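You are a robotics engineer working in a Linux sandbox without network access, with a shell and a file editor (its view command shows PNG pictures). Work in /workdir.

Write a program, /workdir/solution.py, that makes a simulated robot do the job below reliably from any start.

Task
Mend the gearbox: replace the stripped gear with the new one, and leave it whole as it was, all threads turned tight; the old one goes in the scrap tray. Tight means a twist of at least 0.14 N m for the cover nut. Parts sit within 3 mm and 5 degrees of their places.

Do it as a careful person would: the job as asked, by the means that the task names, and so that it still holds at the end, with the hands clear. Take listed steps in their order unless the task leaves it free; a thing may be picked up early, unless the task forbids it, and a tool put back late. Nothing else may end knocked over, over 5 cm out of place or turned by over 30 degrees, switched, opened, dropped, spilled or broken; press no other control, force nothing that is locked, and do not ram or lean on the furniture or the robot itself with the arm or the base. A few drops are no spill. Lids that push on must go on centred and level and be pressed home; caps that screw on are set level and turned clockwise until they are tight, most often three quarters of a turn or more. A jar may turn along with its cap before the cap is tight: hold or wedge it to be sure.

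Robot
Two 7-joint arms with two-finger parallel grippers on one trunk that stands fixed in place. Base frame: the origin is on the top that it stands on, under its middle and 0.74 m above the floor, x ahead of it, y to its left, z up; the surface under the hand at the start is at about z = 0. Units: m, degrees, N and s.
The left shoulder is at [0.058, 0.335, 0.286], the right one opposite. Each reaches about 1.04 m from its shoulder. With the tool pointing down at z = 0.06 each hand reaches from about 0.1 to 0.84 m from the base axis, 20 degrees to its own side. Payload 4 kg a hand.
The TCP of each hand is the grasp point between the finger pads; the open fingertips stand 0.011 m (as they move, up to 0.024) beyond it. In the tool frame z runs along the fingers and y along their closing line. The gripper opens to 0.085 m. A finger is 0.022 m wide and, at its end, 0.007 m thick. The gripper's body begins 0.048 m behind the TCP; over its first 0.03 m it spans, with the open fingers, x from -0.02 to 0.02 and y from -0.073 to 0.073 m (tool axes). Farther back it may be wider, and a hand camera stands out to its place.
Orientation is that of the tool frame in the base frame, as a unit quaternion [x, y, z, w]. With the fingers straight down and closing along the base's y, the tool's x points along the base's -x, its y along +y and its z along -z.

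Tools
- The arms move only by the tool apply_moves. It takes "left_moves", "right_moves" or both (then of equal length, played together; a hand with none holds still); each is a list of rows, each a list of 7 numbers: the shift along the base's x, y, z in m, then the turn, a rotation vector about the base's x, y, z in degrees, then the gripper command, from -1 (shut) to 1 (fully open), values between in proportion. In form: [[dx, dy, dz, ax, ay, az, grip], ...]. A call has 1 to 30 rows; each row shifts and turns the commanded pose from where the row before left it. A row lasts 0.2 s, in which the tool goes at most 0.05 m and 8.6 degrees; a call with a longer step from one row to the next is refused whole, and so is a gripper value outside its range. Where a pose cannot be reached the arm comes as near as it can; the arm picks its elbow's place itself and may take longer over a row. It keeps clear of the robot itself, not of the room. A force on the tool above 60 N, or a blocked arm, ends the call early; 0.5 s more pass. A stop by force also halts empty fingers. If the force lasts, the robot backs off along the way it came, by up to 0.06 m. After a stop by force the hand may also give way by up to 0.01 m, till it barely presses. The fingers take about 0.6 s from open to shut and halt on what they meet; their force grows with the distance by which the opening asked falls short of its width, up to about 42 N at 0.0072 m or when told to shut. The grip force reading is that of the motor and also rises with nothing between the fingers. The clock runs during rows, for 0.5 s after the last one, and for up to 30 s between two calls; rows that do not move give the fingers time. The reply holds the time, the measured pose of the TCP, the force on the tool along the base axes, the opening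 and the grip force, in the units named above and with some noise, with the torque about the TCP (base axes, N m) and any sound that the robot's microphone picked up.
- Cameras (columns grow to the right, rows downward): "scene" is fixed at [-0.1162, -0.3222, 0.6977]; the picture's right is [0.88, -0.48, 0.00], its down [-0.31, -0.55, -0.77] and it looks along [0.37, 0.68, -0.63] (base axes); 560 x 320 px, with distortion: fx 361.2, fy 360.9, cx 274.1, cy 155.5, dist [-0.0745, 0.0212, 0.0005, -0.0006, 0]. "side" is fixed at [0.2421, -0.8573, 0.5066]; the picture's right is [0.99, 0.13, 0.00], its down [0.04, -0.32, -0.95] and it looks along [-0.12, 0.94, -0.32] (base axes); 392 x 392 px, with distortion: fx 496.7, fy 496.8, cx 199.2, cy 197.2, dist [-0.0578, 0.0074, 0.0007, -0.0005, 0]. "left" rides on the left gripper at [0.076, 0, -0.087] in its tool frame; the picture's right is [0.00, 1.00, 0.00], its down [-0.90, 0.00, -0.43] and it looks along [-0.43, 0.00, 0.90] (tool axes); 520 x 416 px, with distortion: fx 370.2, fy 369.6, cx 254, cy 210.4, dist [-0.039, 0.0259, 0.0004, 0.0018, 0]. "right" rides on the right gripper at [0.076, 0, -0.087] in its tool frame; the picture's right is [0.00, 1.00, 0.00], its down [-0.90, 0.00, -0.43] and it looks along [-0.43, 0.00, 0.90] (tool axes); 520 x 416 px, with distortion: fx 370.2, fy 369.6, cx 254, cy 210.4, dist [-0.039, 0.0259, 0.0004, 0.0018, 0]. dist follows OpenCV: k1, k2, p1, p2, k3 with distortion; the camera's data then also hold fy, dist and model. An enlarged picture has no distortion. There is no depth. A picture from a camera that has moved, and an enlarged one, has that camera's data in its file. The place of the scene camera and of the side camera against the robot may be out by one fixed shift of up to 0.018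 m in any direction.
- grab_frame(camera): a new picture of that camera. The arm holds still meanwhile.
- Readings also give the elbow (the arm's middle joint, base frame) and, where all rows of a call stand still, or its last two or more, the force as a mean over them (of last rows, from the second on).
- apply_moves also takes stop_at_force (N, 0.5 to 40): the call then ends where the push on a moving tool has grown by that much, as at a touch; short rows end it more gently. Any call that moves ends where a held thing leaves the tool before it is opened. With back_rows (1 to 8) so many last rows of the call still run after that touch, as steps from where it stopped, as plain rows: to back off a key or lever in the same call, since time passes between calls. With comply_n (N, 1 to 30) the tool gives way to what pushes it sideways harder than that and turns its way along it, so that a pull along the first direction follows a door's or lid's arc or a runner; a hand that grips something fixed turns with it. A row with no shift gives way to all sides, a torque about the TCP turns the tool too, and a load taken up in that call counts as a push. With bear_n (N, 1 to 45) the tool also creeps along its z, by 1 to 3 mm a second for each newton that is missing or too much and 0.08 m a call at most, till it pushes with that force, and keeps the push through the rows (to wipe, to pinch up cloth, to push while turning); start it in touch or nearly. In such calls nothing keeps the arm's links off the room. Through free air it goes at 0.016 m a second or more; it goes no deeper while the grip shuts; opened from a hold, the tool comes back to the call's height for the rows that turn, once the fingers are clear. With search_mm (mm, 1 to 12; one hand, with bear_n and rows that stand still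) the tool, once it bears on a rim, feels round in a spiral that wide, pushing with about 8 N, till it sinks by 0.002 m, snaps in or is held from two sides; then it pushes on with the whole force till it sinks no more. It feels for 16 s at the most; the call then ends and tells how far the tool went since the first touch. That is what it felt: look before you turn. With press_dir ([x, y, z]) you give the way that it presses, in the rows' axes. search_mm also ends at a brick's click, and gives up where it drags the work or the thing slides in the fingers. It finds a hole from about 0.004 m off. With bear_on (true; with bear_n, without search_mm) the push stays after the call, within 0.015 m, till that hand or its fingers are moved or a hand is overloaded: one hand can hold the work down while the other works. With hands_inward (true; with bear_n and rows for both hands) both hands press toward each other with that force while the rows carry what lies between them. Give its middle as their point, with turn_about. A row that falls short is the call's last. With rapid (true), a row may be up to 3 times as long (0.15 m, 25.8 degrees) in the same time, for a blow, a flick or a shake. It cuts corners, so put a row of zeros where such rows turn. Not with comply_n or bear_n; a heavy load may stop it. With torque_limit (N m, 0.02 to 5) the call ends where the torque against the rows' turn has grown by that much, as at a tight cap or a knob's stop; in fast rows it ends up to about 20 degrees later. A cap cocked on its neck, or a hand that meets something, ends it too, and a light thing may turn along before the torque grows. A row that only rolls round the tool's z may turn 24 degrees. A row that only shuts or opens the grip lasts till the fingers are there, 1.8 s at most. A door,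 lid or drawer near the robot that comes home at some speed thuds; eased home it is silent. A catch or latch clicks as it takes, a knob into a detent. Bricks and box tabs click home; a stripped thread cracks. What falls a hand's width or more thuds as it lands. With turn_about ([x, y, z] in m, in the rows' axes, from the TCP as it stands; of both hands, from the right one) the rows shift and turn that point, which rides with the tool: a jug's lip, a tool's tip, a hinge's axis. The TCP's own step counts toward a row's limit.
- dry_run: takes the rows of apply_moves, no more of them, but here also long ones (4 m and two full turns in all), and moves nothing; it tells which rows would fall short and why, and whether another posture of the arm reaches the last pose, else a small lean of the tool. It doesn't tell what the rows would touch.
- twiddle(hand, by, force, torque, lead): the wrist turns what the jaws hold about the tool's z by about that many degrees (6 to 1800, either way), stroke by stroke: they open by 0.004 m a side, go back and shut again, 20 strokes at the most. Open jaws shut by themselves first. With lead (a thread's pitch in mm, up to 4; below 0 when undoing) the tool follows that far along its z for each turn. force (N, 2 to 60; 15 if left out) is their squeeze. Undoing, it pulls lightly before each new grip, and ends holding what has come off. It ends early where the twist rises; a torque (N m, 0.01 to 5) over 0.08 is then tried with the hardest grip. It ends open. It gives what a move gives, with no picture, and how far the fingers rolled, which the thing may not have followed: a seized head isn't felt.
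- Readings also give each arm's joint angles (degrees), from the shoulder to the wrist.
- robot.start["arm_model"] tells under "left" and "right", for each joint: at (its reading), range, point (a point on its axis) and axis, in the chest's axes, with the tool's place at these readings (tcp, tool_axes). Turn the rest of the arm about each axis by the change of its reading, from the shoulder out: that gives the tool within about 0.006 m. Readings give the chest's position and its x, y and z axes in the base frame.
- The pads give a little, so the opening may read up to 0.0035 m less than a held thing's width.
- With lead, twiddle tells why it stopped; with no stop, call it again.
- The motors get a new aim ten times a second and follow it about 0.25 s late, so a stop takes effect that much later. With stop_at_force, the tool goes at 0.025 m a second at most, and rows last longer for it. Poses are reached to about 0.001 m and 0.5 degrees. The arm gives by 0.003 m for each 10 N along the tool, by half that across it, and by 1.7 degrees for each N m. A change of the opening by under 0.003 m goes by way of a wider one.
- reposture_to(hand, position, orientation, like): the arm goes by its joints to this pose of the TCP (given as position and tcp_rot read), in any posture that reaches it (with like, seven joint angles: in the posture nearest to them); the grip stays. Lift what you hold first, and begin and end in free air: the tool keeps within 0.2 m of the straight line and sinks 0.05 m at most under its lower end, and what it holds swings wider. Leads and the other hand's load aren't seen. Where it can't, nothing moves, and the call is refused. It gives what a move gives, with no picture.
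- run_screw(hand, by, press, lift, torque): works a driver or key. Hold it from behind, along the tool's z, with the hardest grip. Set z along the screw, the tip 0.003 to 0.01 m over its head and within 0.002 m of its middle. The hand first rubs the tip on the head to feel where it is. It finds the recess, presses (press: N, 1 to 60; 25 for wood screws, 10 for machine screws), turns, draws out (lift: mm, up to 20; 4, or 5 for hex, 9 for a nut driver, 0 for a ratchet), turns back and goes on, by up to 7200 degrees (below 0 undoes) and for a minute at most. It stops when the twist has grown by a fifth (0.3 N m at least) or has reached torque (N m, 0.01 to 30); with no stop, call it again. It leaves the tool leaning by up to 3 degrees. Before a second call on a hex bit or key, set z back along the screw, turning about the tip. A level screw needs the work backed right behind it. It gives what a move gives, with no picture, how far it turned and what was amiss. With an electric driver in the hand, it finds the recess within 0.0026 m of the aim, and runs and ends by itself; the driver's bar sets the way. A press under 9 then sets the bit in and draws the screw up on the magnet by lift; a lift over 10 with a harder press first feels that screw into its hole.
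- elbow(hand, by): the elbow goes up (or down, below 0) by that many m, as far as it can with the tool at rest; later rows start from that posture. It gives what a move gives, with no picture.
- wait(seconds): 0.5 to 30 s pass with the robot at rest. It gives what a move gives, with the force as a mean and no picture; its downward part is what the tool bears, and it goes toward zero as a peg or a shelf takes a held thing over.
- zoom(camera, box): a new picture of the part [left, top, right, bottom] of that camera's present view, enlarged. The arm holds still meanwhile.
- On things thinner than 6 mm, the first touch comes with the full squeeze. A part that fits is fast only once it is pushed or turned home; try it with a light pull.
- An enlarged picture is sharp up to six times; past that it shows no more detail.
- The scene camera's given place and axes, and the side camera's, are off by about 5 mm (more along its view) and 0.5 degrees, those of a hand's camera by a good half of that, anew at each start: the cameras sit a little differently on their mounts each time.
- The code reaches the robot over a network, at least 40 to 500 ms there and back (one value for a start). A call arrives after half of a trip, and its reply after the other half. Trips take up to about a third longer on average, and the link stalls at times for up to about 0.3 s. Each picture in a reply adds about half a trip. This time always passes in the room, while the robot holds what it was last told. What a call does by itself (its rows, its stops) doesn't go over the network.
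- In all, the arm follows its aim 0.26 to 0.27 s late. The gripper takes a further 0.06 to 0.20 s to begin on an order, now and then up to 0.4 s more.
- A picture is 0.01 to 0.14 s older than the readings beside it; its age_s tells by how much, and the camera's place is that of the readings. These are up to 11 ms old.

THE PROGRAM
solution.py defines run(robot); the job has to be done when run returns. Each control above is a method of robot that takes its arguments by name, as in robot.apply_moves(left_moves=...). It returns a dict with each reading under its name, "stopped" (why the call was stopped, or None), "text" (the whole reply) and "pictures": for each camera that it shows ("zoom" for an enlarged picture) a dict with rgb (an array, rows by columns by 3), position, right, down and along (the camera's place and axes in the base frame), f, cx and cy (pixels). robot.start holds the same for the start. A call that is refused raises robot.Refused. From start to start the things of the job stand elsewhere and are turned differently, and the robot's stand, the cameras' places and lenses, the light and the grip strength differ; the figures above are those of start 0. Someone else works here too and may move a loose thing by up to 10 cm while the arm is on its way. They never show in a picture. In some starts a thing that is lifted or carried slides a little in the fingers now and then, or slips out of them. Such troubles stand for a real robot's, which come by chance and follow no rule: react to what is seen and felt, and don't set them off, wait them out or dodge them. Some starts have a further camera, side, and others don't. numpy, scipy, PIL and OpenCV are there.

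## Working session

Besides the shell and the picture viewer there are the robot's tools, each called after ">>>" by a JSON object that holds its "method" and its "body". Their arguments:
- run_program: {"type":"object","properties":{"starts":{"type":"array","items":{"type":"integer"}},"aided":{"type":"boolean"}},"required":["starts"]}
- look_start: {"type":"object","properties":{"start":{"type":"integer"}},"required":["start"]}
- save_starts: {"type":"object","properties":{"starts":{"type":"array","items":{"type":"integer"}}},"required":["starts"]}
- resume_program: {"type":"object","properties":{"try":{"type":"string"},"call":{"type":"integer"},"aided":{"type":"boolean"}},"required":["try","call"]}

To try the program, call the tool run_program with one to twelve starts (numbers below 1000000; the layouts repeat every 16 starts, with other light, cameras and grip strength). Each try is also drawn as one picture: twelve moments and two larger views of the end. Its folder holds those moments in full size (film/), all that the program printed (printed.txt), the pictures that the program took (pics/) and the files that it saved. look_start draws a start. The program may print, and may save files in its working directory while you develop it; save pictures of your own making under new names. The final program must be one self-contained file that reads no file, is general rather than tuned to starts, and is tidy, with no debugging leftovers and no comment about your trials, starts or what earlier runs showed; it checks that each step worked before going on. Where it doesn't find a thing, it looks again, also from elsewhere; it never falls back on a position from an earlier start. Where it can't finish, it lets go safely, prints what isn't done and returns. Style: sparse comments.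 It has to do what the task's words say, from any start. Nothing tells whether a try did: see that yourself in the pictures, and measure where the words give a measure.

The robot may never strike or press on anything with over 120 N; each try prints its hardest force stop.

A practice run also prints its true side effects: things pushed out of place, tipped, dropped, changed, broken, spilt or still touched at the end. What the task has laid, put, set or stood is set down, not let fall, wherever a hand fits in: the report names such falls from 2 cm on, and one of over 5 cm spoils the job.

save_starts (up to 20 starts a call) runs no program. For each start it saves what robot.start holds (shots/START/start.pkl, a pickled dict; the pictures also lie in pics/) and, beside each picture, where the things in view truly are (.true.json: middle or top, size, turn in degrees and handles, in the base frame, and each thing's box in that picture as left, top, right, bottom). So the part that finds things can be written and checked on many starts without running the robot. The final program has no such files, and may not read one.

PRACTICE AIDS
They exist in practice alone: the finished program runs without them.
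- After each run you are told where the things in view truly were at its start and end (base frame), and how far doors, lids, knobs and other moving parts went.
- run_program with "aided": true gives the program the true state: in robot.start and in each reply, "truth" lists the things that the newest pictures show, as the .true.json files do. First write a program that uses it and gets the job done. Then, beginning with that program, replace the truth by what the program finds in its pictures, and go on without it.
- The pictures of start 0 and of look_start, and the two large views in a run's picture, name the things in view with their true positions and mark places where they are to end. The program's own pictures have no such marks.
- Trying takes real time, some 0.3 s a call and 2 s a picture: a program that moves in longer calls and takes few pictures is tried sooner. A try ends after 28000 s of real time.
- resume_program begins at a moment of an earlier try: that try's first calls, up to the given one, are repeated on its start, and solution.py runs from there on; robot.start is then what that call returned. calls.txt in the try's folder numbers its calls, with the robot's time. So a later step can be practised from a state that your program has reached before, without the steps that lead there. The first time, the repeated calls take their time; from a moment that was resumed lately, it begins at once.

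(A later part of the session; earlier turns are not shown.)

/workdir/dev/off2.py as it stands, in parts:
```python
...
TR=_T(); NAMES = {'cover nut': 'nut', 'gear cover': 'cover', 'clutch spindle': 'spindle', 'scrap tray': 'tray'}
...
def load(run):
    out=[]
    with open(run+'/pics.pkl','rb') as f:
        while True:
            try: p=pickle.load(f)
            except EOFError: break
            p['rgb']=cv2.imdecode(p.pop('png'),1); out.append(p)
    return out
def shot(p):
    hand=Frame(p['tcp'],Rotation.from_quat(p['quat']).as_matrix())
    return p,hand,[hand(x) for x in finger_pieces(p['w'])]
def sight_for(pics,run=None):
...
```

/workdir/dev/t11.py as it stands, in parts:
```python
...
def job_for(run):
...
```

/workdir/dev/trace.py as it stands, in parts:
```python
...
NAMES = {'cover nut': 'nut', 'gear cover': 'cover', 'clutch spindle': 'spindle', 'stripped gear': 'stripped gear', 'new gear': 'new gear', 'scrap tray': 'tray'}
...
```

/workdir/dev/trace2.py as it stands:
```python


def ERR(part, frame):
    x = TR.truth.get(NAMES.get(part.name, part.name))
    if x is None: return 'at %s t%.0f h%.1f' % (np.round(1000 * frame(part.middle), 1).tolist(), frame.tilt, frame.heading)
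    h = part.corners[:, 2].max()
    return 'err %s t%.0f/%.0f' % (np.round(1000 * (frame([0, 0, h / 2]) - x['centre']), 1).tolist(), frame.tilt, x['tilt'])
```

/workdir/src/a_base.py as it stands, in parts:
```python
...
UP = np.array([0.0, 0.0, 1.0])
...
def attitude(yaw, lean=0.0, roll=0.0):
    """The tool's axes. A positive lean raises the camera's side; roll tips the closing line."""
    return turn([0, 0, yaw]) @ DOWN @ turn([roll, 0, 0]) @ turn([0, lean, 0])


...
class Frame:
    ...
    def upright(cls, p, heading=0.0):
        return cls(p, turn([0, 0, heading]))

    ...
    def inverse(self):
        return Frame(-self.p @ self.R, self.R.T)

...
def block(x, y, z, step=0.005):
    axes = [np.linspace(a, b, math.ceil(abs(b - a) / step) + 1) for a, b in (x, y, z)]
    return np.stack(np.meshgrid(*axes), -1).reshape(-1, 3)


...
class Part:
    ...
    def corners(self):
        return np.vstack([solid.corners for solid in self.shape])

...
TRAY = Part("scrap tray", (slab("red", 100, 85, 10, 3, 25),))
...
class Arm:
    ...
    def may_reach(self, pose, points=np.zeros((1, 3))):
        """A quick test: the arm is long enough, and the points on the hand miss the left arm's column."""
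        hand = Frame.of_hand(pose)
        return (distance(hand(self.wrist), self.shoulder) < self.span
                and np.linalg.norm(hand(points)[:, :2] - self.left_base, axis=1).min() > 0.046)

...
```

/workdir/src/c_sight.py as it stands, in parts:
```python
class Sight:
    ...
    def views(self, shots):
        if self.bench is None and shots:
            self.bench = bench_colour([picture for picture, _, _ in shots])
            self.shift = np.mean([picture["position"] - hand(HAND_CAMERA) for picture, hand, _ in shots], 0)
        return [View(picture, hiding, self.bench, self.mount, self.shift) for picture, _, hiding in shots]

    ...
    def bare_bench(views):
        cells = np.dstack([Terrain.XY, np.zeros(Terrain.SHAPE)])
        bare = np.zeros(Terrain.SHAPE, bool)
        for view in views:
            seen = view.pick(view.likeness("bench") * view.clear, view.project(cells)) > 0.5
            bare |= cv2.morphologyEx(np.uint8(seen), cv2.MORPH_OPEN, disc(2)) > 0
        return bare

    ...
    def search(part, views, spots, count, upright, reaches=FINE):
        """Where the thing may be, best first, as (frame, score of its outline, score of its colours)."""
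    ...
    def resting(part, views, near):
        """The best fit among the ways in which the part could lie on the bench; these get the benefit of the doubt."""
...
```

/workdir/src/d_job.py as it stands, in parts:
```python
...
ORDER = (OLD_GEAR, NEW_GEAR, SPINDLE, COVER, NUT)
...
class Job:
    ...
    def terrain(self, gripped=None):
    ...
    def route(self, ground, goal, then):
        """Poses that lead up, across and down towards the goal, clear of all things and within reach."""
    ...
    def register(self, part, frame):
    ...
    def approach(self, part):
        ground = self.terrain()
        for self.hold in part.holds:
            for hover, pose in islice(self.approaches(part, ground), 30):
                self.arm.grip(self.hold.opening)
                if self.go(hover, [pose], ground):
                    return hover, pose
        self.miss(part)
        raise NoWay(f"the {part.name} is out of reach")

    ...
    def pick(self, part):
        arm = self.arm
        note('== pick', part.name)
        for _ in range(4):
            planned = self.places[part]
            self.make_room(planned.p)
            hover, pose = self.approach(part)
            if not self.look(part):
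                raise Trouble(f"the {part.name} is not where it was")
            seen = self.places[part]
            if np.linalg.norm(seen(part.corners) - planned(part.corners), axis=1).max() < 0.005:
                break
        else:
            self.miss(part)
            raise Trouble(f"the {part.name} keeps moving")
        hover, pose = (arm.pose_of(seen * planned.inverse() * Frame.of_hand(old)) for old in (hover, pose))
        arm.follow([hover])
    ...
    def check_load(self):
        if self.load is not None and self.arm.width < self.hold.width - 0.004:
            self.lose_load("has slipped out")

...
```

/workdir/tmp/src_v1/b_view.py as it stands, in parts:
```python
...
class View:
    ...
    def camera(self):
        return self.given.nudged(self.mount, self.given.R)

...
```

View /workdir/start0/pics/000_scene.png

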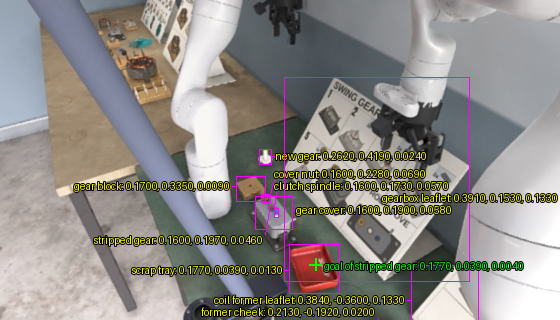

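```bash
cd /workdir; for d in runs/029* runs/030* runs/031* runs/032* runs/034* runs/035*; do echo "$(basename $d): $(grep -E '^# (TROUBLE|DROP)' $d/log.txt | sed -e 's/# TROUBLE the //; s/# DROP \([a-z]* *[a-z]*\) share.*/DROP/; s/is not where it was/MOVED/; s/has slipped out/SLIP/; s/is out of reach/OOR/' | uniq -c | awk '{$1=($1>1?$1"x":""); print}' | head -6 | tr '\n' ';' | cut -c1-200) $(grep -c mended $d/printed.txt)"; done
```

```text
029_start0:  0
029_start10:  0
029_start11:  0
029_start12:  0
029_start2:  0
029_start3:  0
029_start4:  0
029_start5:  0
029_start6:  0
029_start7:  0
029_start8:  0
029_start9:  0
030_start0:  0
030_start10:  0
030_start13:  0
030_start14:  0
030_start15:  0
030_start3:  0
030_start7:  0
031_start0: 2x new gear OOR; hand was stopped on its way; 1
031_start5:  nut SLIP; hand was stopped on its way; 1
032_start16:  new gear MOVED;14x new gear OOR; 0
032_start17:  1
032_start18:  1
032_start19: 2x # TROUBLE there is no way to put the spindle down; 1
032_start20: 2x cover SLIP; 1
032_start21:  # TROUBLE there is no room to turn the nut; cover has shifted under the nut; nut MOVED; 1
032_start22:  1
032_start23:  1
032_start24:  spindle SLIP;3x # TROUBLE there is no way to put the spindle down; cover OOR;4x # TROUBLE no hold on the cover; cover OOR; 1
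032_start25:  cover SLIP; 1
032_start26:  # TROUBLE there is no way to put the cover down; 1
032_start27: 15x # TROUBLE there is no way to put the spindle down; 0
034_start21:  0
035_start16:  DROP; stripped gear SLIP;14x stripped gear OOR; 0
035_start21:  DROP; cover SLIP; DROP; stripped gear SLIP;13x stripped gear MOVED; 0
035_start27:  DROP; new gear SLIP; DROP; nut SLIP;13x nut OOR; 0
035_start28:  DROP; nut SLIP; # TROUBLE no hold on the nut;2x nut OOR; nut does not run down its thread; nut does not go home; 0
035_start29:  DROP; spindle SLIP;14x spindle OOR; 0
035_start30:  # TROUBLE there is no way to put the new gear down; DROP; spindle SLIP;4x hand was stopped on its way;2x spindle does not come down to the bench; spindle SLIP; 0
035_start31:  DROP; nut SLIP; DROP; spindle SLIP; cover SLIP;12x cover OOR; 0
035_start34:  DROP; spindle SLIP; DROP; spindle SLIP; DROP; spindle SLIP; 1
035_start36:  DROP; nut SLIP;14x nut OOR; 0
035_start37:  DROP; spindle SLIP; DROP; spindle SLIP; 0
035_start40:  DROP; stripped gear SLIP; DROP; nut SLIP; # TROUBLE no hold on the nut; nut does not run down its thread; 0
035_start41:  cover SLIP;14x cover OOR; 0
```

```bash
cd /workdir; cat dev/pv.py dev/last.py; python3 - <<'E'
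exec(open('/workdir/dev/off2.py').read())
pics=load('runs/035_start29')
from collections import Counter
print([(p['n'],p['tag']) for p in pics if p['tag'].startswith(('look','box','held'))][:30])
import json
for k,v in pics[12]['truth'].items(): print(k,{a:b for a,b in v.items() if a in('centre','size','yaw')})
E
```

```text
import sys, pickle, glob, cv2, numpy as np
def load(run):
    out=[]
    with open(f'/workdir/runs/{run}/pics.pkl','rb') as f:
        while True:
            try: p=pickle.load(f)
            except Exception: break
            out.append(p)
    return out
def rgb(p): return cv2.imdecode(p['png'],cv2.IMREAD_COLOR)
def sheet(ims, cols, w, path='/workdir/tmp/a.png', labels=None):
    h=int(w*0.8); rows=(len(ims)+cols-1)//cols
    S=np.zeros((rows*h,cols*w,3),np.uint8)
    for i,im in enumerate(ims):
        if im.ndim==2: im=np.dstack([im]*3)
        s=min(w/im.shape[1],h/im.shape[0]); im=cv2.resize(im,None,fx=s,fy=s,interpolation=cv2.INTER_AREA)[:h,:w]
        im=np.ascontiguousarray(im)
        if labels: cv2.putText(im,str(labels[i]),(3,13),0,0.42,(255,255,0),1)
        S[i//cols*h:i//cols*h+im.shape[0], i%cols*w:i%cols*w+im.shape[1]]=im
    cv2.imwrite(path,S[...,::-1])
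if __name__=='__main__':
    cols,w=int(sys.argv[1]),int(sys.argv[2]); ims=[];lab=[]
    for d in sorted(glob.glob('/workdir/runs/'+sys.argv[3])):
        run=d.split('/')[-1]
        for p in load(run):
            if len(sys.argv)==4 or any(a==str(p['n']) or (not a.isdigit() and p['tag'].startswith(a)) for a in sys.argv[4:]):
                ims.append(rgb(p)); lab.append(f"{run[4:].replace('start','s')} {p['n']} {p['tag']}")
    sheet(ims,cols,w,labels=lab); print(len(ims))
import sys; sys.path.insert(0,'/workdir/dev')
from pv import *
ims=[];lab=[]
for d in sorted(glob.glob('/workdir/runs/'+sys.argv[1])):
    run=d.split('/')[-1]; ps=[p for p in load(run) if p['tag'].startswith('inspect')]
    for p in ps[-2:]: ims.append(rgb(p)); lab.append(f"{run[4:].replace('start','s')} {p['n']} {p['tag']}")
sheet(ims,6,300,labels=lab)
[(18, 'box'), (21, 'box'), (24, 'box'), (27, 'box'), (30, 'box'), (101, 'held nut'), (110, 'look nut'), (115, 'look cover'), (120, 'held cover'), (125, 'held cover'), (134, 'look cover'), (138, 'look spindle'), (144, 'held spindle')]
new gear {'centre': [0.245, 0.164, 0.024], 'size': [0.036, 0.036, 0.048], 'yaw': -144.0}
spindle {'centre': [0.16, 0.173, 0.057], 'size': [0.027, 0.027, 0.059], 'yaw': -90.0}
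cover {'centre': [0.159, 0.19, 0.058], 'size': [0.096, 0.054, 0.008], 'yaw': -90.0}
nut {'centre': [0.059, 0.13, 0.007], 'size': [0.02, 0.02, 0.014], 'yaw': 58.0}
stripped gear {'centre': [0.16, 0.197, 0.046], 'size': [0.036, 0.036, 0.048], 'yaw': -90.0}
gearbox leaflet {'centre': [0.384, 0.19, 0.133], 'size': [0.42, 0.193, 0.265], 'yaw': -90.0}
tray {'centre': [0.169, 0.017, 0.013], 'size': [0.1, 0.085, 0.025], 'yaw': -91.0}
narrow wedge block {'centre': [0.065, 0.985, 0.009], 'size': [0.07, 0.14, 0.018], 'yaw': -90.0}
former cheek {'centre': [0.037, -0.192, 0.02], 'size': [0.11, 0.054, 0.005], 'yaw': -92.0}
cheek rest {'centre': [0.125, -0.192, 0.009], 'size': [0.096, 0.25, 0.017], 'yaw': -90.0}
gear block {'centre': [0.17, 0.335, 0.009], 'size': [0.06, 0.06, 0.018], 'yaw': -90.0}
```

```bash
cd /workdir; python3 dev/pv.py 3 480 '035_start29' 18 24 30 115 138 144
```

```text
6
```

View /workdir/tmp/a.png

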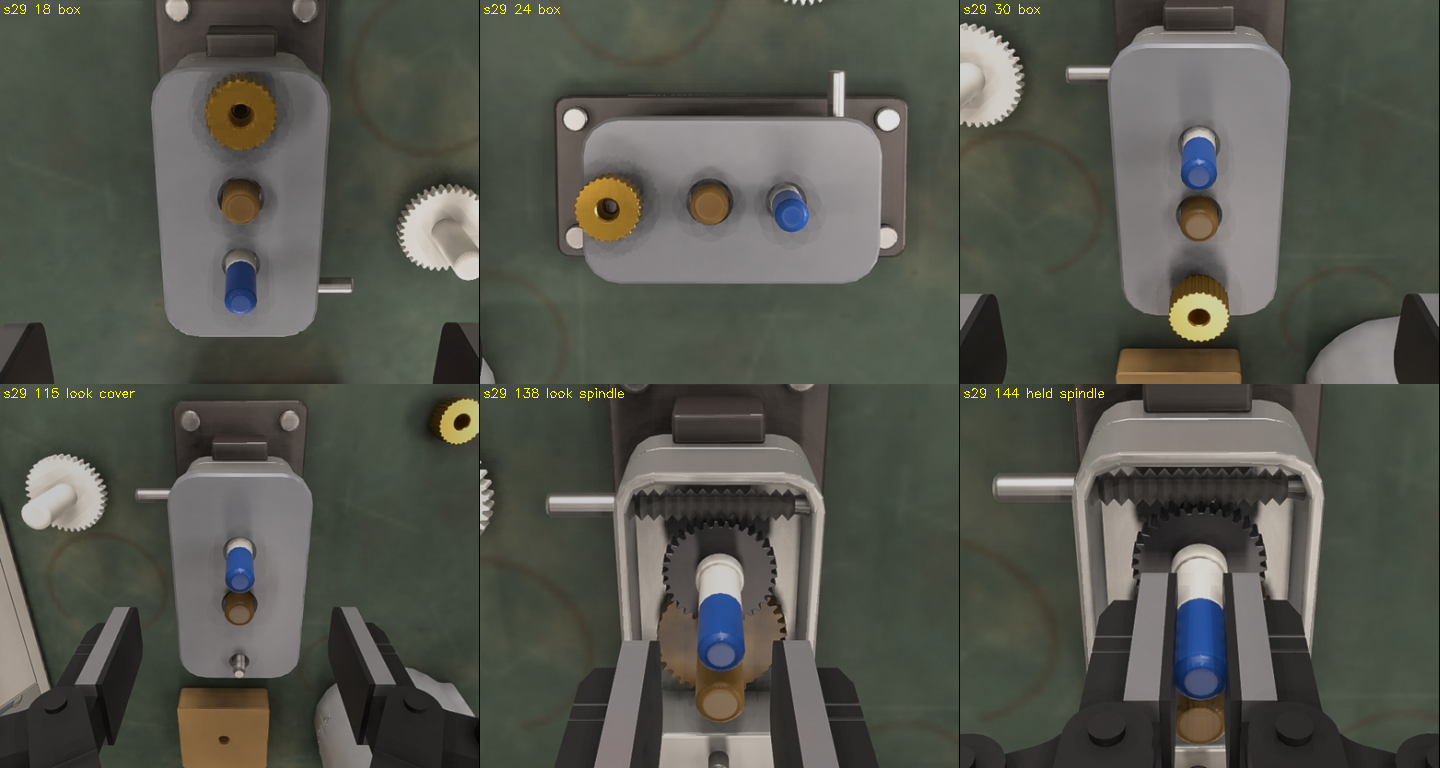

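```bash
cd /workdir; cat > dev/t12.py <<'E'
exec(open('/workdir/dev/off2.py').read())
run='runs/035_start29'; pics=load(run); s=sight_for(pics,run); P={p['n']:p for p in pics}
cell={18:(0,0),24:(480,0),30:(960,0),115:(0,384),138:(480,384),144:(960,384)}
box=Frame.upright([0.16,0.19,0],90)
def ray(n,u,v):
    view,=s.views([shot(P[n])]); k=view.size[0]/480
    px=(np.array([u,v])-cell[n]+0.5)*k-0.5
    d=view.camera.R@np.r_[(px-view.centre)/view.f,1]; return view.camera.p,d/np.linalg.norm(d)
def tri(name,*obs):
    A=np.zeros((3,3));b=np.zeros(3)
    for o in obs:
        p,d=ray(*o); M=np.eye(3)-np.outer(d,d); A+=M;b+=M@p
    x=np.linalg.solve(A,b); print(name,np.round(1000*box.inverse()(x),1),[round(1000*np.linalg.norm(np.cross(x-ray(*o)[0],ray(*o)[1])),1) for o in obs])
def at(name,z,*o):
    p,d=ray(*o); print(name,np.round(1000*box.inverse()(p+d*(z-p[2])/d[2]),1))
tri('bolt',(24,888,119),(115,191,421))
tri('bolt2',(24,574,119),(18,306,7))
tri('shaft end',(24,838,73),(115,137,495),(30,1068,73),(138,548,504))
tri('riser corner',(115,213,443),(138,675,400),(30,1166,8))
tri('riser corner2',(115,267,443),(138,762,400),(30,1234,8))
tri('plate corner',(24,905,99),(115,176,402))
for z in (0.006,0.008): at('plate c',z,24,905,99); at('plate c',z,24,557,99); at('plate c',z,24,905,255)
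at('riser far',0.022,18,209,33); at('riser far',0.022,18,274,33)
at('worm',0.045,138,720,500); at('wall in',0.054,138,720,478); at('wall in',0.054,138,622,560); at('wall out',0.054,138,613,560)
E
python3 dev/t12.py
```

```text
bolt [-59.5 -22.8   8.7] [np.float64(0.1), np.float64(0.1)]
bolt2 [ 59.9 -22.9  13.2] [np.float64(0.1), np.float64(0.1)]
shaft end [-35.1 -41.2  47.1] [np.float64(0.6), np.float64(0.4), np.float64(0.2), np.float64(0.6)]
riser corner [-45.3 -14.  -18.7] [np.float64(0.7), np.float64(0.2), np.float64(0.6)]
riser corner2 [-45.2  14.3 -19.2] [np.float64(0.6), np.float64(0.4), np.float64(0.2)]
plate corner [-67.3 -30.3   2.2] [np.float64(0.1), np.float64(0.1)]
plate c [-66.5 -30.5   6. ]
plate c [ 67.8 -30.2   6. ]
plate c [-68.   30.9   6. ]
plate c [-66.1 -30.6   8. ]
plate c [ 67.4 -30.3   8. ]
plate c [-67.5  30.4   8. ]
riser far [52.1 11.3 22. ]
riser far [ 52.1 -11.2  22. ]
worm [-35.1  -0.1  45. ]
wall in [-43.8  -0.2  54. ]
wall in [-23.2 -23.7  54. ]
wall out [-23.2 -25.9  54. ]
```

```bash
cd /workdir; cat > dev/st.py <<'E'
exec(open('/workdir/dev/t11.py').read().split("if __name__")[0])
PARTS={p.name:p for p in ORDER+(TRAY,)}
def state(run,name,upto=10**9):
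    """Job state at the last inspection of the named part."""
    job,tr=job_for(run); pics=[p for p in load(run) if p['n']<=upto]; s=job.sight; part=PARTS[name]
    ins=[p for p in pics if p['tag']=='inspect '+name]; grp=ins[-3:]; tr=grp[-1]['truth']
    for p in pics:
        if p['tag'].startswith(('around','tour')): job.bare|=s.bare_bench(s.views([shot(p)]))
    job.places={TRAY:job.places[TRAY]}
    for q in ORDER:
        x=tr[NAMES.get(q.name,q.name)]; h=q.corners[:,2].max()
        if q is not part and x['tilt']<8: job.register(q,Frame.upright(np.array(x['centre'])-h/2*UP,x['yaw']+180))
    views=s.views([shot(p) for p in grp]); point=np.array(tr[name]['centre'])
    spots=block(*zip(point[:2]-0.05,point[:2]+0.05),(max(0.004,point[2]-0.035),point[2]+0.035),0.004)
    found=s.search(part,views,spots,3,False); best=max(found[0],s.resting(part,views,found[0][0]),key=lambda f:f[1])
    TR.truth=tr; print(run,name,round(best[1],2),ERR(part,best[0]),np.round(best[0](part.middle),3))
    job.register(part,best[0])
    return dict(run=run,part=name,bare=job.bare,box=(job.box.p,job.box.R),places={k.name:(v.p,v.R) for k,v in job.places.items()})
def job_of(st):
    n=int(st['run'].split('start')[1])%16
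    class R: start=pickle.load(open('/workdir/shots/%d/start.pkl'%n,'rb'))
    job=Job(R); job.bare=st['bare'].copy(); job.box=Frame(*st['box']); job.places={PARTS[k]:Frame(*v) for k,v in st['places'].items()}
    job.arm.reply=dict(R.start); job.arm.reply['right_tcp_rot']=Rotation.from_matrix(attitude(-240)).as_quat(); job.arm.reply['right_joint angles']=[0]*6+[-140]
    job.arm.reply['right_position']=[0.19,0.12,0.14]; job.arm.reply['right_grip_width']=0.03
    job.arm.reaches=lambda poses: all(job.arm.may_reach(p) for p in poses[1:])
    def go(goal,then=(),ground=None): return job.route(ground or job.terrain(),np.array(goal,float),then) is not None
    def grip(w): job.arm.reply['right_grip_width']=w
    job.go=go; job.arm.grip=grip
    return job
if __name__=='__main__':
    out=[state('runs/035_start%d'%n,name) for n,name in ((16,'stripped gear'),(21,'stripped gear'),(27,'nut'),(29,'spindle'),(31,'cover'),(36,'nut'),(41,'cover'))]
    pickle.dump(out,open('tmp/states.pkl','wb'))
E
time python3 dev/st.py; python3 dev/last.py '035_*'
```

```text
runs/035_start16 stripped gear 0.66 err [0.2, 0.3, 2.0] t24/24 [0.153 0.203 0.055]
runs/035_start21 stripped gear 0.73 err [-0.9, -0.0, 3.4] t99/98 [0.145 0.161 0.02 ]
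runs/035_start27 nut 0.81 err [-0.5, -0.2, 1.7] t2/0 [0.147 0.214 0.071]
runs/035_start29 spindle 0.74 err [-0.5, 0.1, 0.5] t104/104 [0.271 0.119 0.012]
runs/035_start31 cover 0.62 err [-0.8, -0.4, 1.0] t29/30 [ 0.213 -0.007  0.019]
runs/035_start36 nut 0.87 err [0.1, -0.3, 1.0] t0/0 [0.204 0.124 0.008]
runs/035_start41 cover 0.73 err [0.4, -0.3, 0.8] t1/0 [ 0.227 -0.024  0.006]
real	0m59.692s
user	0m55.521s
sys	0m5.135s
```

View /workdir/tmp/a.png

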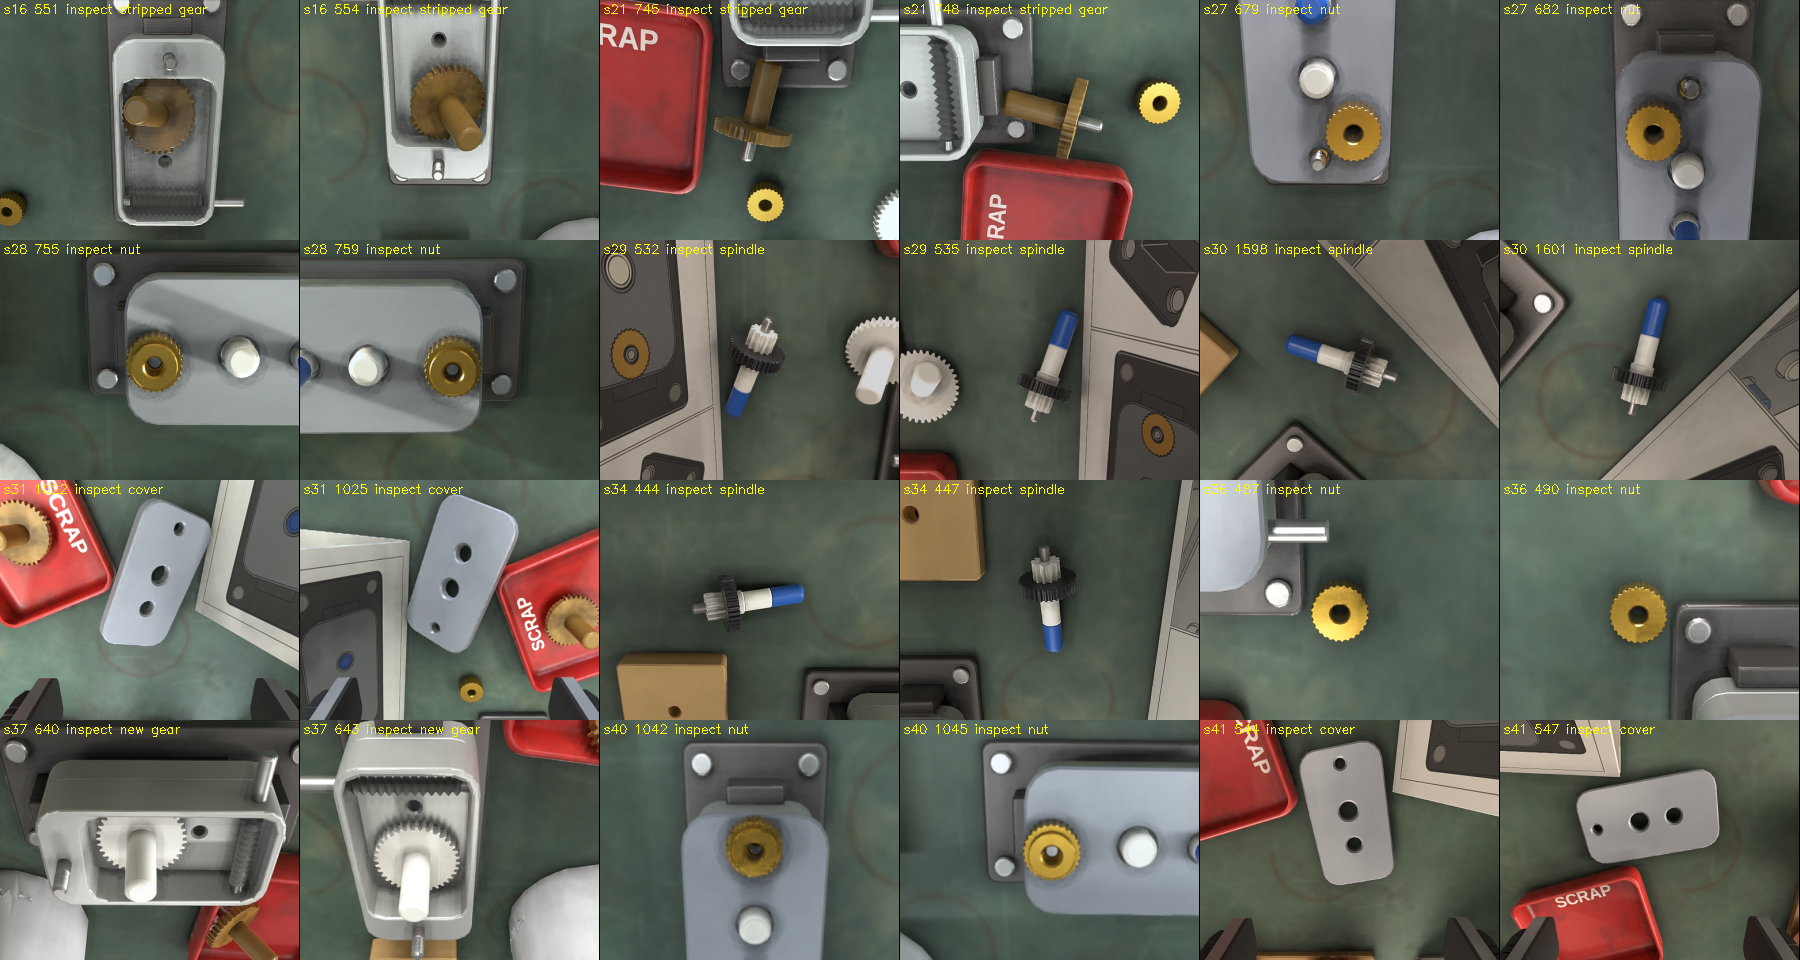

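```bash
cd /workdir; grep -n "^# \(TROUBLE\|DROP\|==\)" runs/035_start30/log.txt | cut -c1-90 | tr '\n' ';' | sed 's/# //g' | cut -c1-3000; echo; grep -B3 "TROUBLE the hand was stopped" runs/035_start30/log.txt | grep -v dry | cut -c1-250 | head -12
```

```text
34:== unscrew;100:== set down nut;117:== pick cover;134:== set down cover;151:== pick spindle;165:== put in cover;186:== pick stripped gear;200:== put in scrap tray;220:== pick new gear;233:== seat new gear;289:== set down new gear;464:TROUBLE there is no way to put the new gear down;469:== seat new gear;485:== pick spindle;502:== seat spindle;508:DROP spindle share 0.25 [0.2087, 0.1016, 0.1047, -254.8856, -0.4123, -0.027];509:TROUBLE the spindle has slipped out;511:== find spindle;543:== pick spindle;561:== put in cover;562:== set down spindle;566:TROUBLE the hand was stopped on its way;568:== put in cover;569:== set down spindle;573:TROUBLE the hand was stopped on its way;575:== put in cover;576:== set down spindle;580:TROUBLE the hand was stopped on its way;582:== put in cover;583:== set down spindle;587:TROUBLE the hand was stopped on its way;589:== put in cover;590:== set down spindle;601:TROUBLE the spindle does not come down to the bench;603:== put in cover;604:== set down spindle;615:TROUBLE the spindle does not come down to the bench;617:== put in cover;618:== set down spindle;621:TROUBLE the spindle has slipped out;623:== find spindle;652:== pick spindle;665:== put in cover;666:== set down spindle;683:== find spindle;716:== pick spindle;729:== put in cover;730:== set down spindle;746:== find spindle;775:== pick spindle;790:== put in cover;791:== set down spindle;808:== find spindle;837:== pick spindle;851:== put in cover;852:== set down spindle;869:== find spindle;901:== pick spindle;915:== put in cover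;916:== set down spindle;929:== find spindle;958:== pick spindle;975:== put in cover;976:== set down spindle;993:== find spindle;1025:== pick spindle;1040:== put in cover;1041:== set down spindle;1058:== find spindle;1087:== pick spindle;1101:== put in cover;1102:== set down spindle;1115:== find spindle;1144:== pick spindle;1160:== put in cover;1161:== set down spindle;1178:== find spindle;1207:== pick spindle;1221:== put in cover;1222:== set down spindle;1239:== find spindle;1268:== pick spindle;1282:== put in cover;1283:== set down spindle;1300:== find spindle;1329:== pick spindle;1343:== put in cover;1344:== set down spindle;1361:== find spindle;1390:== pick spindle;1403:== put in cover;1404:== set down spindle;1421:== find spindle;1453:== pick spindle;1469:== put in cover;1470:== set down spindle;1487:== find spindle;1516:== pick spindle;1530:== put in cover;1531:== set down spindle;1546:== find spindle;1575:== pick spindle;1590:== put in cover;1591:== set down spindle;1608:== find spindle;1640:== pick spindle;1654:== put in cover;1655:== set down spindle;1672:== find spindle;1701:== pick spindle;1714:== put in cover;1715:== set down spindle;1732:== find spindle;1761:== pick spindle;1775:== put in cover;1776:== set down spindle;1793:== find spindle;1825:== pick spindle;1841:== put in cover;1842:== set down spindle;1859:== find spindle;1888:== pick spindle;1901:== put in cover;1902:== set down spindle;1917:== find spindle;1949:== pick 

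505 app17 t473.9 [110.5 86.9 86.3] y-59.8 l-4.7 F[-0.6, 1.9, 7.0] M[-0.14, -0.02, -0.03] w10.0 g26  spind[120, 71, 51] y15 t30 forme[213, -192, 20] y-88 t0 
506 app3 t475.1 [111.2 86.4 85.6] y-59.9 l-4.6 F[0.1, -0.6, -1.1] M[0.0, -0.02, 0.04] w10.0 g26 stop=4 spind[121, 69, 51] y16 t32 tray[123, -2, 13] y-65 t0 strip[123, -1, 28] y-46 t0 stopped in row 3 (right hand): the force on the tool changed by as 
# TROUBLE the hand was stopped on its way
--
509 app4 t481.8 [115.0 86.2 84.1] y-60.1 l-5.4 F[-1.6, 1.4, 7.5] M[-0.22, 0.01, -0.08] w10.0 g26  spind[125, 68, 50] y16 t35 tray[124, -2, 13] y-65 t0 
510 app2 t483.0 [114.7 86.1 82.9] y-59.9 l-5.2 F[0.4, 0.7, 0.9] M[-0.01, 0.01, 0.0] w10.0 g25 stop=4 spind[126, 67, 50] y17 t40 tray[125, -4, 13] y-65 t0 strip[125, -3, 28] y-46 t0 stopped in row 2 (right hand): the force on the tool changed by as mu
# TROUBLE the hand was stopped on its way
--
513 app4 t489.6 [116.2 85.4 82.3] y-59.9 l-5.3 F[-0.1, 0.0, -0.6] M[0.0, 0.04, 0.03] w10.0 g26  spind[127, 67, 49] y17 t40 
514 app2 t490.7 [116.0 86.3 81.7] y-60.1 l-5.4 F[0.5, 0.0, 0.3] M[-0.05, -0.01, 0.0] w10.0 g26 stop=4 stopped in row 2 (right hand): the force on the tool changed by as much as was asked; the commanded pose now lies on the row's line, as far along as
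# TROUBLE the hand was stopped on its way
--
```

```bash
cd /workdir; for s in 34 37; do awk '/== put in scrap/{f=1} f{print; n++} n>22{exit}' runs/035_start$s/log.txt | grep -v " dry " | sed 's/M\[[^]]*\]//' | cut -c1-200; echo; done
```

```text
# == put in scrap tray
217 app6 t361.4 [190.4 120.7 141.6] y-180.2 l-0.3 F[-0.7, 0.5, -0.2]  w12.3 g30  strip[190, 121, 111] y-90 t0 
218 rep t364.1 [190.0 121.1 140.8] y-180.2 l-0.3 F[-0.2, -0.6, 0.0]  w12.3 g30  strip[190, 121, 111] y-90 t1 narro[65, 985, 9] y-90 t0 
220 app11 t367.5 [34.0 172.2 112.2] y-180.1 l18.1 F[-0.1, -0.9, -0.4]  w12.3 g30  strip[43, 172, 84] y-90 t18 forme[213, -192, 20] y-88 t0 
221 app2 t368.5 [34.0 173.4 107.5] y-180.6 l17.9 F[-0.6, -0.1, 0.5]  w12.3 g30 stop=4 strip[43, 173, 79] y-91 t18 
222 pic held stripped gear
# held stripped gear 0.52 err [1.0, 0.2, -5.1] t2/18 change [0.5, 0.0, 0.1]
223 pic look scrap tray
# look scrap tray 0.84 err [-0.5, -0.2, -0.5] t0/0
224 app2 t370.2 [32.9 171.6 91.4] y-180.2 l19.3 F[-0.1, -0.3, 0.7]  w12.3 g30  strip[42, 172, 63] y-90 t19 
225 app6 t372.0 [32.4 171.3 64.8] y-180.2 l19.9 F[0.5, 0.3, -1.2]  w11.3 g30 stop=4 strip[42, 171, 37] y-81 t19 
226 app1 t372.8 [32.9 172.5 64.6] y-180.2 l19.8 F[-0.9, 0.7, -0.4]  w11.3 g30  strip[42, 172, 37] y-81 t19 
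227 app1 t373.6 [32.2 171.3 64.3] y-180.2 l19.9 F[-0.4, 0.2, 0.1]  w11.3 g29  strip[42, 171, 36] y-81 t19 
228 app1 t374.5 [33.8 172.3 64.5] y-180.3 l19.8 F[0.2, -0.8, -0.4]  w11.3 g30  strip[44, 172, 37] y-81 t19 
229 app1 t375.3 [32.3 171.3 64.5] y-180.2 l19.9 F[-0.9, -0.7, -0.8]  w11.3 g30  strip[42, 171, 36] y-81 t19 
230 app4 t376.7 [32.3 171.8 58.2] y-180.2 l19.9 F[0.3, 0.4, 0.1]  w11.3 g30 stop=3 strip[42, 172, 30] y-81 t19 
# short -3.1345
231 app1 t377.7 [32.3 171.7 58.0] y-180.5 l19.9 F[0.0, 0.9, 0.9]  w21.4 g0  strip[35, 173, 24] y-83 t37 
232 app3 t379.0 [31.4 172.1 88.2] y-180.5 l19.8 F[0.4, 0.2, -0.2]  w21.4 g0  strip[37, 173, 24] y-83 t37 
233 pic look stripped gear
# look stripped gear 0.39 err [2.5, -0.3, 0.0] t0/37

# == put in scrap tray
375 app8 t603.8 [189.9 119.7 139.5] y-90.0 l-0.1 F[1.2, 0.5, -0.6]  w12.0 g29  strip[190, 119, 109] y-90 t1 
376 rep t606.6 [189.6 119.9 139.7] y-89.8 l-0.1 F[-0.1, -0.4, -0.6]  w12.0 g30  strip[190, 120, 109] y-90 t1 narro[65, 1035, 9] y-90 t0 
378 app9 t610.0 [71.0 166.2 110.3] y-90.0 l8.3 F[0.1, 0.4, -1.2]  w12.0 g30  strip[71, 170, 79] y-90 t9 forme[213, -142, 20] y-88 t0 
379 app2 t611.4 [71.2 166.0 103.9] y-90.1 l8.1 F[-0.7, 0.1, -0.7]  w12.0 g30 stop=4 strip[71, 170, 73] y-90 t9 
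380 pic held stripped gear
# held stripped gear 0.57 err [0.2, -1.4, -10.7] t1/9 change [0.1, 0.1, 10.6]
381 pic look scrap tray
# look scrap tray 0.74 err [0.4, -0.4, -0.5] t0/0
382 app1 t613.9 [71.0 165.9 99.9] y-90.0 l9.1 F[0.5, -0.2, -0.6]  w12.0 g30  strip[71, 170, 69] y-90 t10 
383 app6 t616.0 [71.0 164.5 72.1] y-90.2 l9.1 F[-0.2, 0.7, -0.6]  w12.0 g29 stop=4 strip[71, 169, 41] y-90 t10 
384 app1 t617.1 [71.5 165.8 72.2] y-90.2 l9.1 F[-0.1, 0.2, -0.6]  w12.0 g30  strip[72, 170, 42] y-90 t10 
385 app1 t618.2 [71.4 165.7 72.2] y-90.2 l9.1 F[-0.2, -0.6, 0.2]  w12.0 g30  strip[71, 170, 42] y-90 t10 
386 app1 t619.3 [71.2 164.6 73.3] y-90.2 l9.1 F[0.2, -0.1, 1.2]  w12.0 g30  strip[71, 169, 43] y-90 t10 
387 app1 t620.4 [70.3 164.9 73.0] y-90.2 l9.1 F[0.4, -0.8, 0.5]  w12.0 g30  strip[70, 169, 42] y-90 t9 
388 app4 t622.1 [70.7 165.1 65.9] y-90.2 l9.1 F[0.2, 0.2, -0.1]  w12.0 g30 stop=3 strip[71, 170, 35] y-90 t10 
# short -3.6983
389 app6 t624.2 [71.3 164.9 86.3] y-90.2 l9.1 F[0.1, -0.4, 0.3]  w12.0 g30 stop=10 strip[71, 169, 55] y-90 t10 
391 app3 t626.4 [70.9 165.6 120.2] y-89.7 l8.7 F[-0.3, 0.1, 0.0]  w12.0 g29  strip[71, 170, 90] y-90 t9 
392 app2 t627.7 [70.6 165.6 114.1] y-90.2 l9.2 F[0.6, 0.8, 0.1]  w12.0 g30 stop=4 strip[71, 170, 83] y-90 t10 
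```

```bash
cd /workdir; grep -h "^# held" runs/03[25]*/log.txt | awk '{t=$0; sub(/.* t/,"",t); split(t,a,"[/ ]"); d=a[1]-a[2]; if (d<0) d=-d; if (d>4) print}' | cut -c1-120 | head -50; grep -h "^# held" runs/03[25]*/log.txt | wc -l; grep -B2 -A3 "held stripped" runs/035_start34/log.txt | head -8 | cut -c1-200;  grep "held stripped" runs/035_start37/log.txt | cut -c1-200
```

```text
# held nut 0.61 err [2.1, 0.0, -0.0] t0/180 change [0.1, -0.1, 0.0]
# held nut 0.65 err [2.0, 0.3, -0.4] t0/180 change [-0.1, -0.0, 0.2]
# held nut 0.68 err [0.1, -2.2, -0.0] t0/180 change [0.5, 0.1, 0.0]
# held nut 0.66 err [-0.2, -1.6, 0.1] t0/179 change [-0.1, 0.1, 0.6]
# held nut 0.67 err [0.5, 0.2, -3.2] t0/180 change [0.1, -0.3, 3.8]
# held nut 0.70 err [0.3, 0.7, -3.7] t1/179 change [0.0, -0.2, 0.1]
# held nut 0.70 err [0.1, 0.2, -3.9] t1/180 change [0.0, -0.2, 0.4]
# held nut 0.68 err [-0.7, 0.1, -3.0] t0/180 change [0.0, 0.0, -0.4]
# held nut 0.68 err [-2.8, 0.3, -0.0] t0/180 change [0.4, 0.0, 0.0]
# held nut 0.69 err [-2.9, -0.2, -0.2] t0/180 change [-0.1, 0.0, 0.2]
# held nut 0.67 err [-0.2, 0.2, -3.3] t1/179 change [0.1, -0.2, 4.1]
# held nut 0.69 err [-0.5, 0.7, -2.9] t1/180 change [-0.0, -0.0, -1.6]
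# held nut 0.69 err [-0.5, 0.6, -2.6] t0/179 change [0.0, -0.0, 0.9]
# held spindle 0.19 err [-21.1, 37.1, 25.2] t121/40 change [-5.5, 0.0, -15.6]
# held spindle 0.26 err [-21.3, 36.4, 25.0] t133/44 change [-11.2, -0.1, -20.8]
# held spindle 0.15 err [-0.8, 45.6, 17.1] t104/43 change [0.0, -0.0, -0.0]
# held spindle 0.14 err [0.3, 46.9, 17.9] t104/45 change [-0.0, -0.0, -1.6]
# held stripped gear 0.51 err [-1.6, -0.2, -4.4] t18/0 change [-8.6, -0.0, 3.3]
# held stripped gear 0.52 err [1.0, 0.2, -5.1] t2/18 change [0.5, 0.0, 0.1]
# held stripped gear 0.51 err [0.3, -2.0, 0.3] t9/0 change [-5.4, 0.1, -0.5]
# held stripped gear 0.57 err [0.2, -1.4, -10.7] t1/9 change [0.1, 0.1, 10.6]
# held stripped gear 0.56 err [0.8, -0.7, -11.0] t0/10 change [0.1, -0.0, -0.5]
# held stripped gear 0.57 err [0.2, -0.6, -10.1] t1/10 change [0.1, 0.0, -0.2]
# held new gear 0.50 err [0.4, -2.3, -0.3] t9/1 change [-5.9, 0.1, -1.4]
# held new gear 0.51 err [-0.4, -2.3, -1.5] t1/7 change [-0.1, 0.0, 1.4]
# held nut 0.67 err [1.8, -2.0, -0.1] t0/180 change [0.8, -0.0, 0.1]
# held nut 0.68 err [2.2, -2.2, -1.0] t0/180 change [-0.1, -0.0, 0.2]
# held nut 0.70 err [0.1, 0.2, -4.3] t1/180 change [0.0, -0.0, 4.7]
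# held nut 0.71 err [-0.1, -0.3, -3.6] t1/180 change [-0.0, -0.1, -0.5]
# held nut 0.70 err [0.1, -0.1, -3.9] t1/180 change [-0.0, -0.1, 0.1]
# held nut 0.65 err [0.4, 0.1, -3.2] t0/180 change [-0.0, -0.1, -0.3]
# held nut 0.67 err [-3.2, -0.1, -0.1] t0/180 change [1.2, -0.0, 0.1]
# held nut 0.67 err [-3.1, -0.0, -0.3] t0/180 change [-0.2, -0.0, -0.1]
# held nut 0.60 err [-2.4, 0.3, -0.6] t0/180 change [-0.1, -0.1, 1.1]
# held nut 0.68 err [0.1, -0.4, -4.0] t1/180 change [0.0, -0.1, 4.5]
# held nut 0.71 err [0.0, 0.2, -3.6] t1/179 change [0.0, 0.1, -0.4]
# held nut 0.70 err [-0.2, 0.5, -3.4] t0/179 change [-0.0, 0.0, 0.0]
# held nut 0.65 err [0.1, -0.1, -3.8] t1/179 change [-0.0, 0.0, -0.4]
# held nut 0.66 err [-3.2, 0.3, -0.1] t0/180 change [1.1, -0.1, 0.1]
# held nut 0.65 err [-2.6, -0.4, -0.1] t0/180 change [-0.2, -0.0, -0.6]
# held nut 0.65 err [-3.1, -0.1, -0.7] t0/180 change [-0.2, -0.0, 0.2]
# held nut 0.65 err [-2.4, -0.4, -0.9] t0/180 change [-0.1, -0.0, 0.5]
# held nut 0.65 err [0.1, -0.6, -4.0] t0/179 change [0.0, -0.0, 3.7]
# held nut 0.64 err [-0.4, -0.2, -4.4] t1/180 change [0.1, 0.1, 0.0]
# held nut 0.66 err [0.1, -0.2, -3.1] t1/179 change [0.1, -0.1, 0.0]
428
212 app1 t354.9 [160.4 196.8 76.0] y-180.2 l0.2 F[-1.0, 0.1, 1.1] M[0.0, 0.02, -0.01] w21.9 g0  
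213 app1 t355.9 [160.3 197.0 76.2] y-180.2 l0.2 F[-0.5, 0.2, -0.2] M[0.02, -0.01, -0.03] w12.3 g29  
214 pic held stripped gear
# held stripped gear 0.51 err [-1.6, -0.2, -4.4] t18/0 change [-8.6, -0.0, 3.3]
215 app10 t359.2 [160.1 197.0 112.9] y-180.2 l0.1 F[-0.1, 0.4, -0.1] M[0.0, 0.01, 0.0] w12.3 g30 stop=10 strip[160, 197, 83] y-90 t0 
# == put in scrap tray
216 dry ok
--
372 pic held stripped gear
# held stripped gear 0.51 err [0.3, -2.0, 0.3] t9/0 change [-5.4, 0.1, -0.5]
380 pic held stripped gear
# held stripped gear 0.57 err [0.2, -1.4, -10.7] t1/9 change [0.1, 0.1, 10.6]
393 pic held stripped gear
# held stripped gear 0.56 err [0.8, -0.7, -11.0] t0/10 change [0.1, -0.0, -0.5]
406 pic held stripped gear
# held stripped gear 0.57 err [0.2, -0.6, -10.1] t1/10 change [0.1, 0.0, -0.2]
```

```bash
cd /workdir; sed -n '536,566p;652,683p' runs/035_start30/log.txt | grep -v " dry " | sed 's/M\[[^]]*\]//' | cut -c1-190; for p in "stripped gear" "new gear" spindle nut cover; do echo "$p: $(grep -h "^# held $p" runs/03[25]*/log.txt | sed "s/# held $p //" | awk '{print $1}' | sort | awk '{a[NR]=$1} END{for(i=0;i<=10;i++) printf "%s ", a[1+int(i*(NR-1)/10)]}')"; done
```

```text
484 app13 t439.5 [180.8 162.8 112.4] y-179.9 l0.3 F[-0.3, 0.6, -0.4]  w85.1 g0  
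485 pic inspect spindle
487 app24 t445.3 [239.8 163.5 115.1] y-0.2 l-0.2 F[-0.1, -0.5, 0.7]  w85.1 g0  
488 pic inspect spindle
# inspect spindle [('0.70', 'err [-0.4, -0.6, 1.5] t104/103'), ('0.66', 'err [-0.5, -0.6, 2.3] t105/103')]
# == pick spindle
489 app1 t451.1 [239.7 163.4 115.0] y-0.3 l-0.2 F[0.0, -0.5, -0.3]  w21.1 g0  
491 app7 t453.5 [229.4 170.5 81.3] y39.3 l-4.9 F[0.2, -0.2, 0.2]  w21.1 g0  
492 app5 t455.1 [231.3 171.3 58.6] y38.6 l-4.7 F[0.0, -0.3, 0.9]  w21.1 g0 stop=4 
493 pic look spindle
# look spindle 0.61 err [-0.9, -0.9, 1.5] t104/103
494 app1 t456.3 [228.7 171.6 59.1] y39.2 l-5.0 F[0.2, -0.1, 0.1]  w21.1 g0  
495 app1 t457.1 [230.0 171.1 58.0] y39.1 l-4.9 F[-0.1, -0.2, -0.3]  w21.1 g0  
496 app7 t459.2 [228.8 176.3 26.4] y39.2 l-5.3 F[-0.2, 0.2, 0.4]  w21.1 g0 stop=4 
497 app1 t460.1 [228.8 176.8 27.9] y39.2 l-5.4 F[-0.1, -0.3, -0.2]  w21.1 g0  
498 app1 t460.9 [229.9 175.9 29.2] y39.2 l-5.4 F[-1.0, 0.6, 0.0]  w21.1 g0  
499 app1 t461.8 [228.3 175.6 28.3] y39.2 l-5.3 F[-0.9, 0.4, -0.5]  w21.1 g0  
500 app1 t462.6 [229.7 175.8 28.0] y39.2 l-5.4 F[0.2, 0.3, 0.8]  w21.1 g0  
501 app1 t463.9 [229.6 175.8 27.8] y39.2 l-5.4 F[0.9, 0.5, 0.3]  w10.0 g26  
502 pic held spindle
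# held spindle 0.62 err [-0.6, -1.7, 1.4] t104/103 change [0.3, -0.2, 0.0]
503 app10 t466.8 [232.7 176.4 64.8] y39.2 l-6.1 F[6.8, 1.6, -4.5]  w10.0 g26 stop=10 spind[214, 165, 40] y125 t82 
# == put in cover
# == set down spindle
505 app17 t473.9 [110.5 86.9 86.3] y-59.8 l-4.7 F[-0.6, 1.9, 7.0]  w10.0 g26  spind[120, 71, 51] y15 t30 forme[213, -192, 20] y-88 t0 
506 app3 t475.1 [111.2 86.4 85.6] y-59.9 l-4.6 F[0.1, -0.6, -1.1]  w10.0 g26 stop=4 spind[121, 69, 51] y16 t32 tray[123, -2, 13] y-65 t0 strip[123, -1, 28] y-46 t0 stopped in row 3 (right ha
# TROUBLE the hand was stopped on its way
# == pick spindle
564 app1 t572.5 [189.4 244.9 115.8] y-224.8 l0.1 F[-0.4, 1.7, 0.1]  w20.8 g0  
566 app13 t575.9 [218.8 238.2 82.0] y-148.8 l4.7 F[-0.1, 0.9, -0.3]  w20.8 g0  forme[125, -192, 20] y-90 t0 
567 app5 t577.6 [218.4 235.4 57.0] y-149.0 l5.2 F[-0.1, 0.5, -0.5]  w20.8 g0 stop=4 
568 pic look spindle
# look spindle 0.67 err [0.7, -0.1, 1.8] t104/104
569 app1 t578.9 [219.2 238.1 57.8] y-148.4 l5.2 F[-0.6, 0.7, 0.4]  w20.8 g0  
570 app7 t581.0 [223.6 236.0 27.0] y-148.6 l4.8 F[-0.5, 0.1, -0.8]  w20.8 g0 stop=4 
571 app1 t582.2 [223.8 235.8 27.2] y-148.6 l4.8 F[-0.9, -0.1, 1.3]  w9.7 g26  
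572 pic held spindle
# held spindle 0.58 err [1.0, -0.1, 1.7] t104/104 change [0.3, -0.0, 0.1]
573 app10 t585.4 [223.1 235.9 66.0] y-148.6 l4.8 F[0.4, 0.6, 0.5]  w9.7 g26 stop=10 spind[210, 226, 50] y115 t104 
# == put in cover
# == set down spindle
575 app11 t591.4 [221.5 285.6 80.5] y-90.2 l4.8 F[-0.1, -0.4, 0.2]  w9.7 g26  spind[221, 269, 65] y173 t104 
576 app1 t592.2 [219.8 284.9 76.2] y-89.8 l4.9 F[0.2, 0.1, -0.6]  w9.7 g25 stop=4 spind[220, 268, 60] y174 t104 
577 pic held spindle
# held spindle 0.59 err [-0.1, 0.8, 0.3] t102/104 change [-0.2, 0.1, 1.1]
578 app10 t595.4 [220.0 284.8 28.3] y-90.2 l3.4 F[0.6, 0.3, -0.3]  w9.7 g26 stop=4 spind[220, 268, 13] y173 t105 
579 app1 t596.2 [219.9 284.7 29.5] y-90.2 l3.4 F[0.4, 0.3, -0.1]  w9.7 g26  spind[220, 268, 14] y173 t105 
580 app1 t597.0 [220.7 285.7 28.8] y-90.2 l3.4 F[0.1, -0.9, 0.2]  w9.7 g26  spind[221, 269, 13] y173 t105 
581 app1 t597.9 [219.9 284.8 29.4] y-90.2 l3.4 F[1.1, 0.0, -0.4]  w9.7 g26  spind[220, 268, 14] y173 t105 
582 app1 t598.7 [219.8 284.9 28.0] y-90.2 l3.4 F[0.1, 0.8, 0.0]  w9.7 g26  spind[220, 268, 13] y173 t105 
583 app3 t600.0 [220.0 285.0 27.6] y-90.2 l3.4 F[-0.2, 0.7, 0.4]  w9.7 g26 stop=3 spind[220, 268, 12] y173 t105 stopped in row 3 (right hand): the force on the tool changed by as much as was
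# short 1.5346
584 app1 t601.2 [220.0 284.9 27.5] y-90.2 l3.4 F[-0.3, 0.1, 0.0]  w21.0 g0  spind[226, 268, 11] y168 t103 
585 app3 t602.5 [220.4 285.6 58.7] y-90.2 l3.4 F[0.0, -0.5, 1.1]  w21.0 g0  
586 pic look spindle
# look spindle 0.65 err [-0.1, 1.1, 2.1] t104/103
# == find spindle
stripped gear: 0.45 0.56 0.58 0.63 0.63 0.64 0.65 0.66 0.68 0.70 0.73 
new gear: 0.38 0.45 0.47 0.51 0.51 0.54 0.58 0.59 0.62 0.66 0.71 
spindle: 0.14 0.58 0.59 0.61 0.63 0.65 0.66 0.67 0.68 0.71 0.77 
nut: 0.60 0.65 0.67 0.69 0.71 0.79 0.80 0.82 0.82 0.82 0.84 
cover: 0.51 0.57 0.58 0.59 0.60 0.64 0.66 0.68 0.69 0.71 0.75 
```

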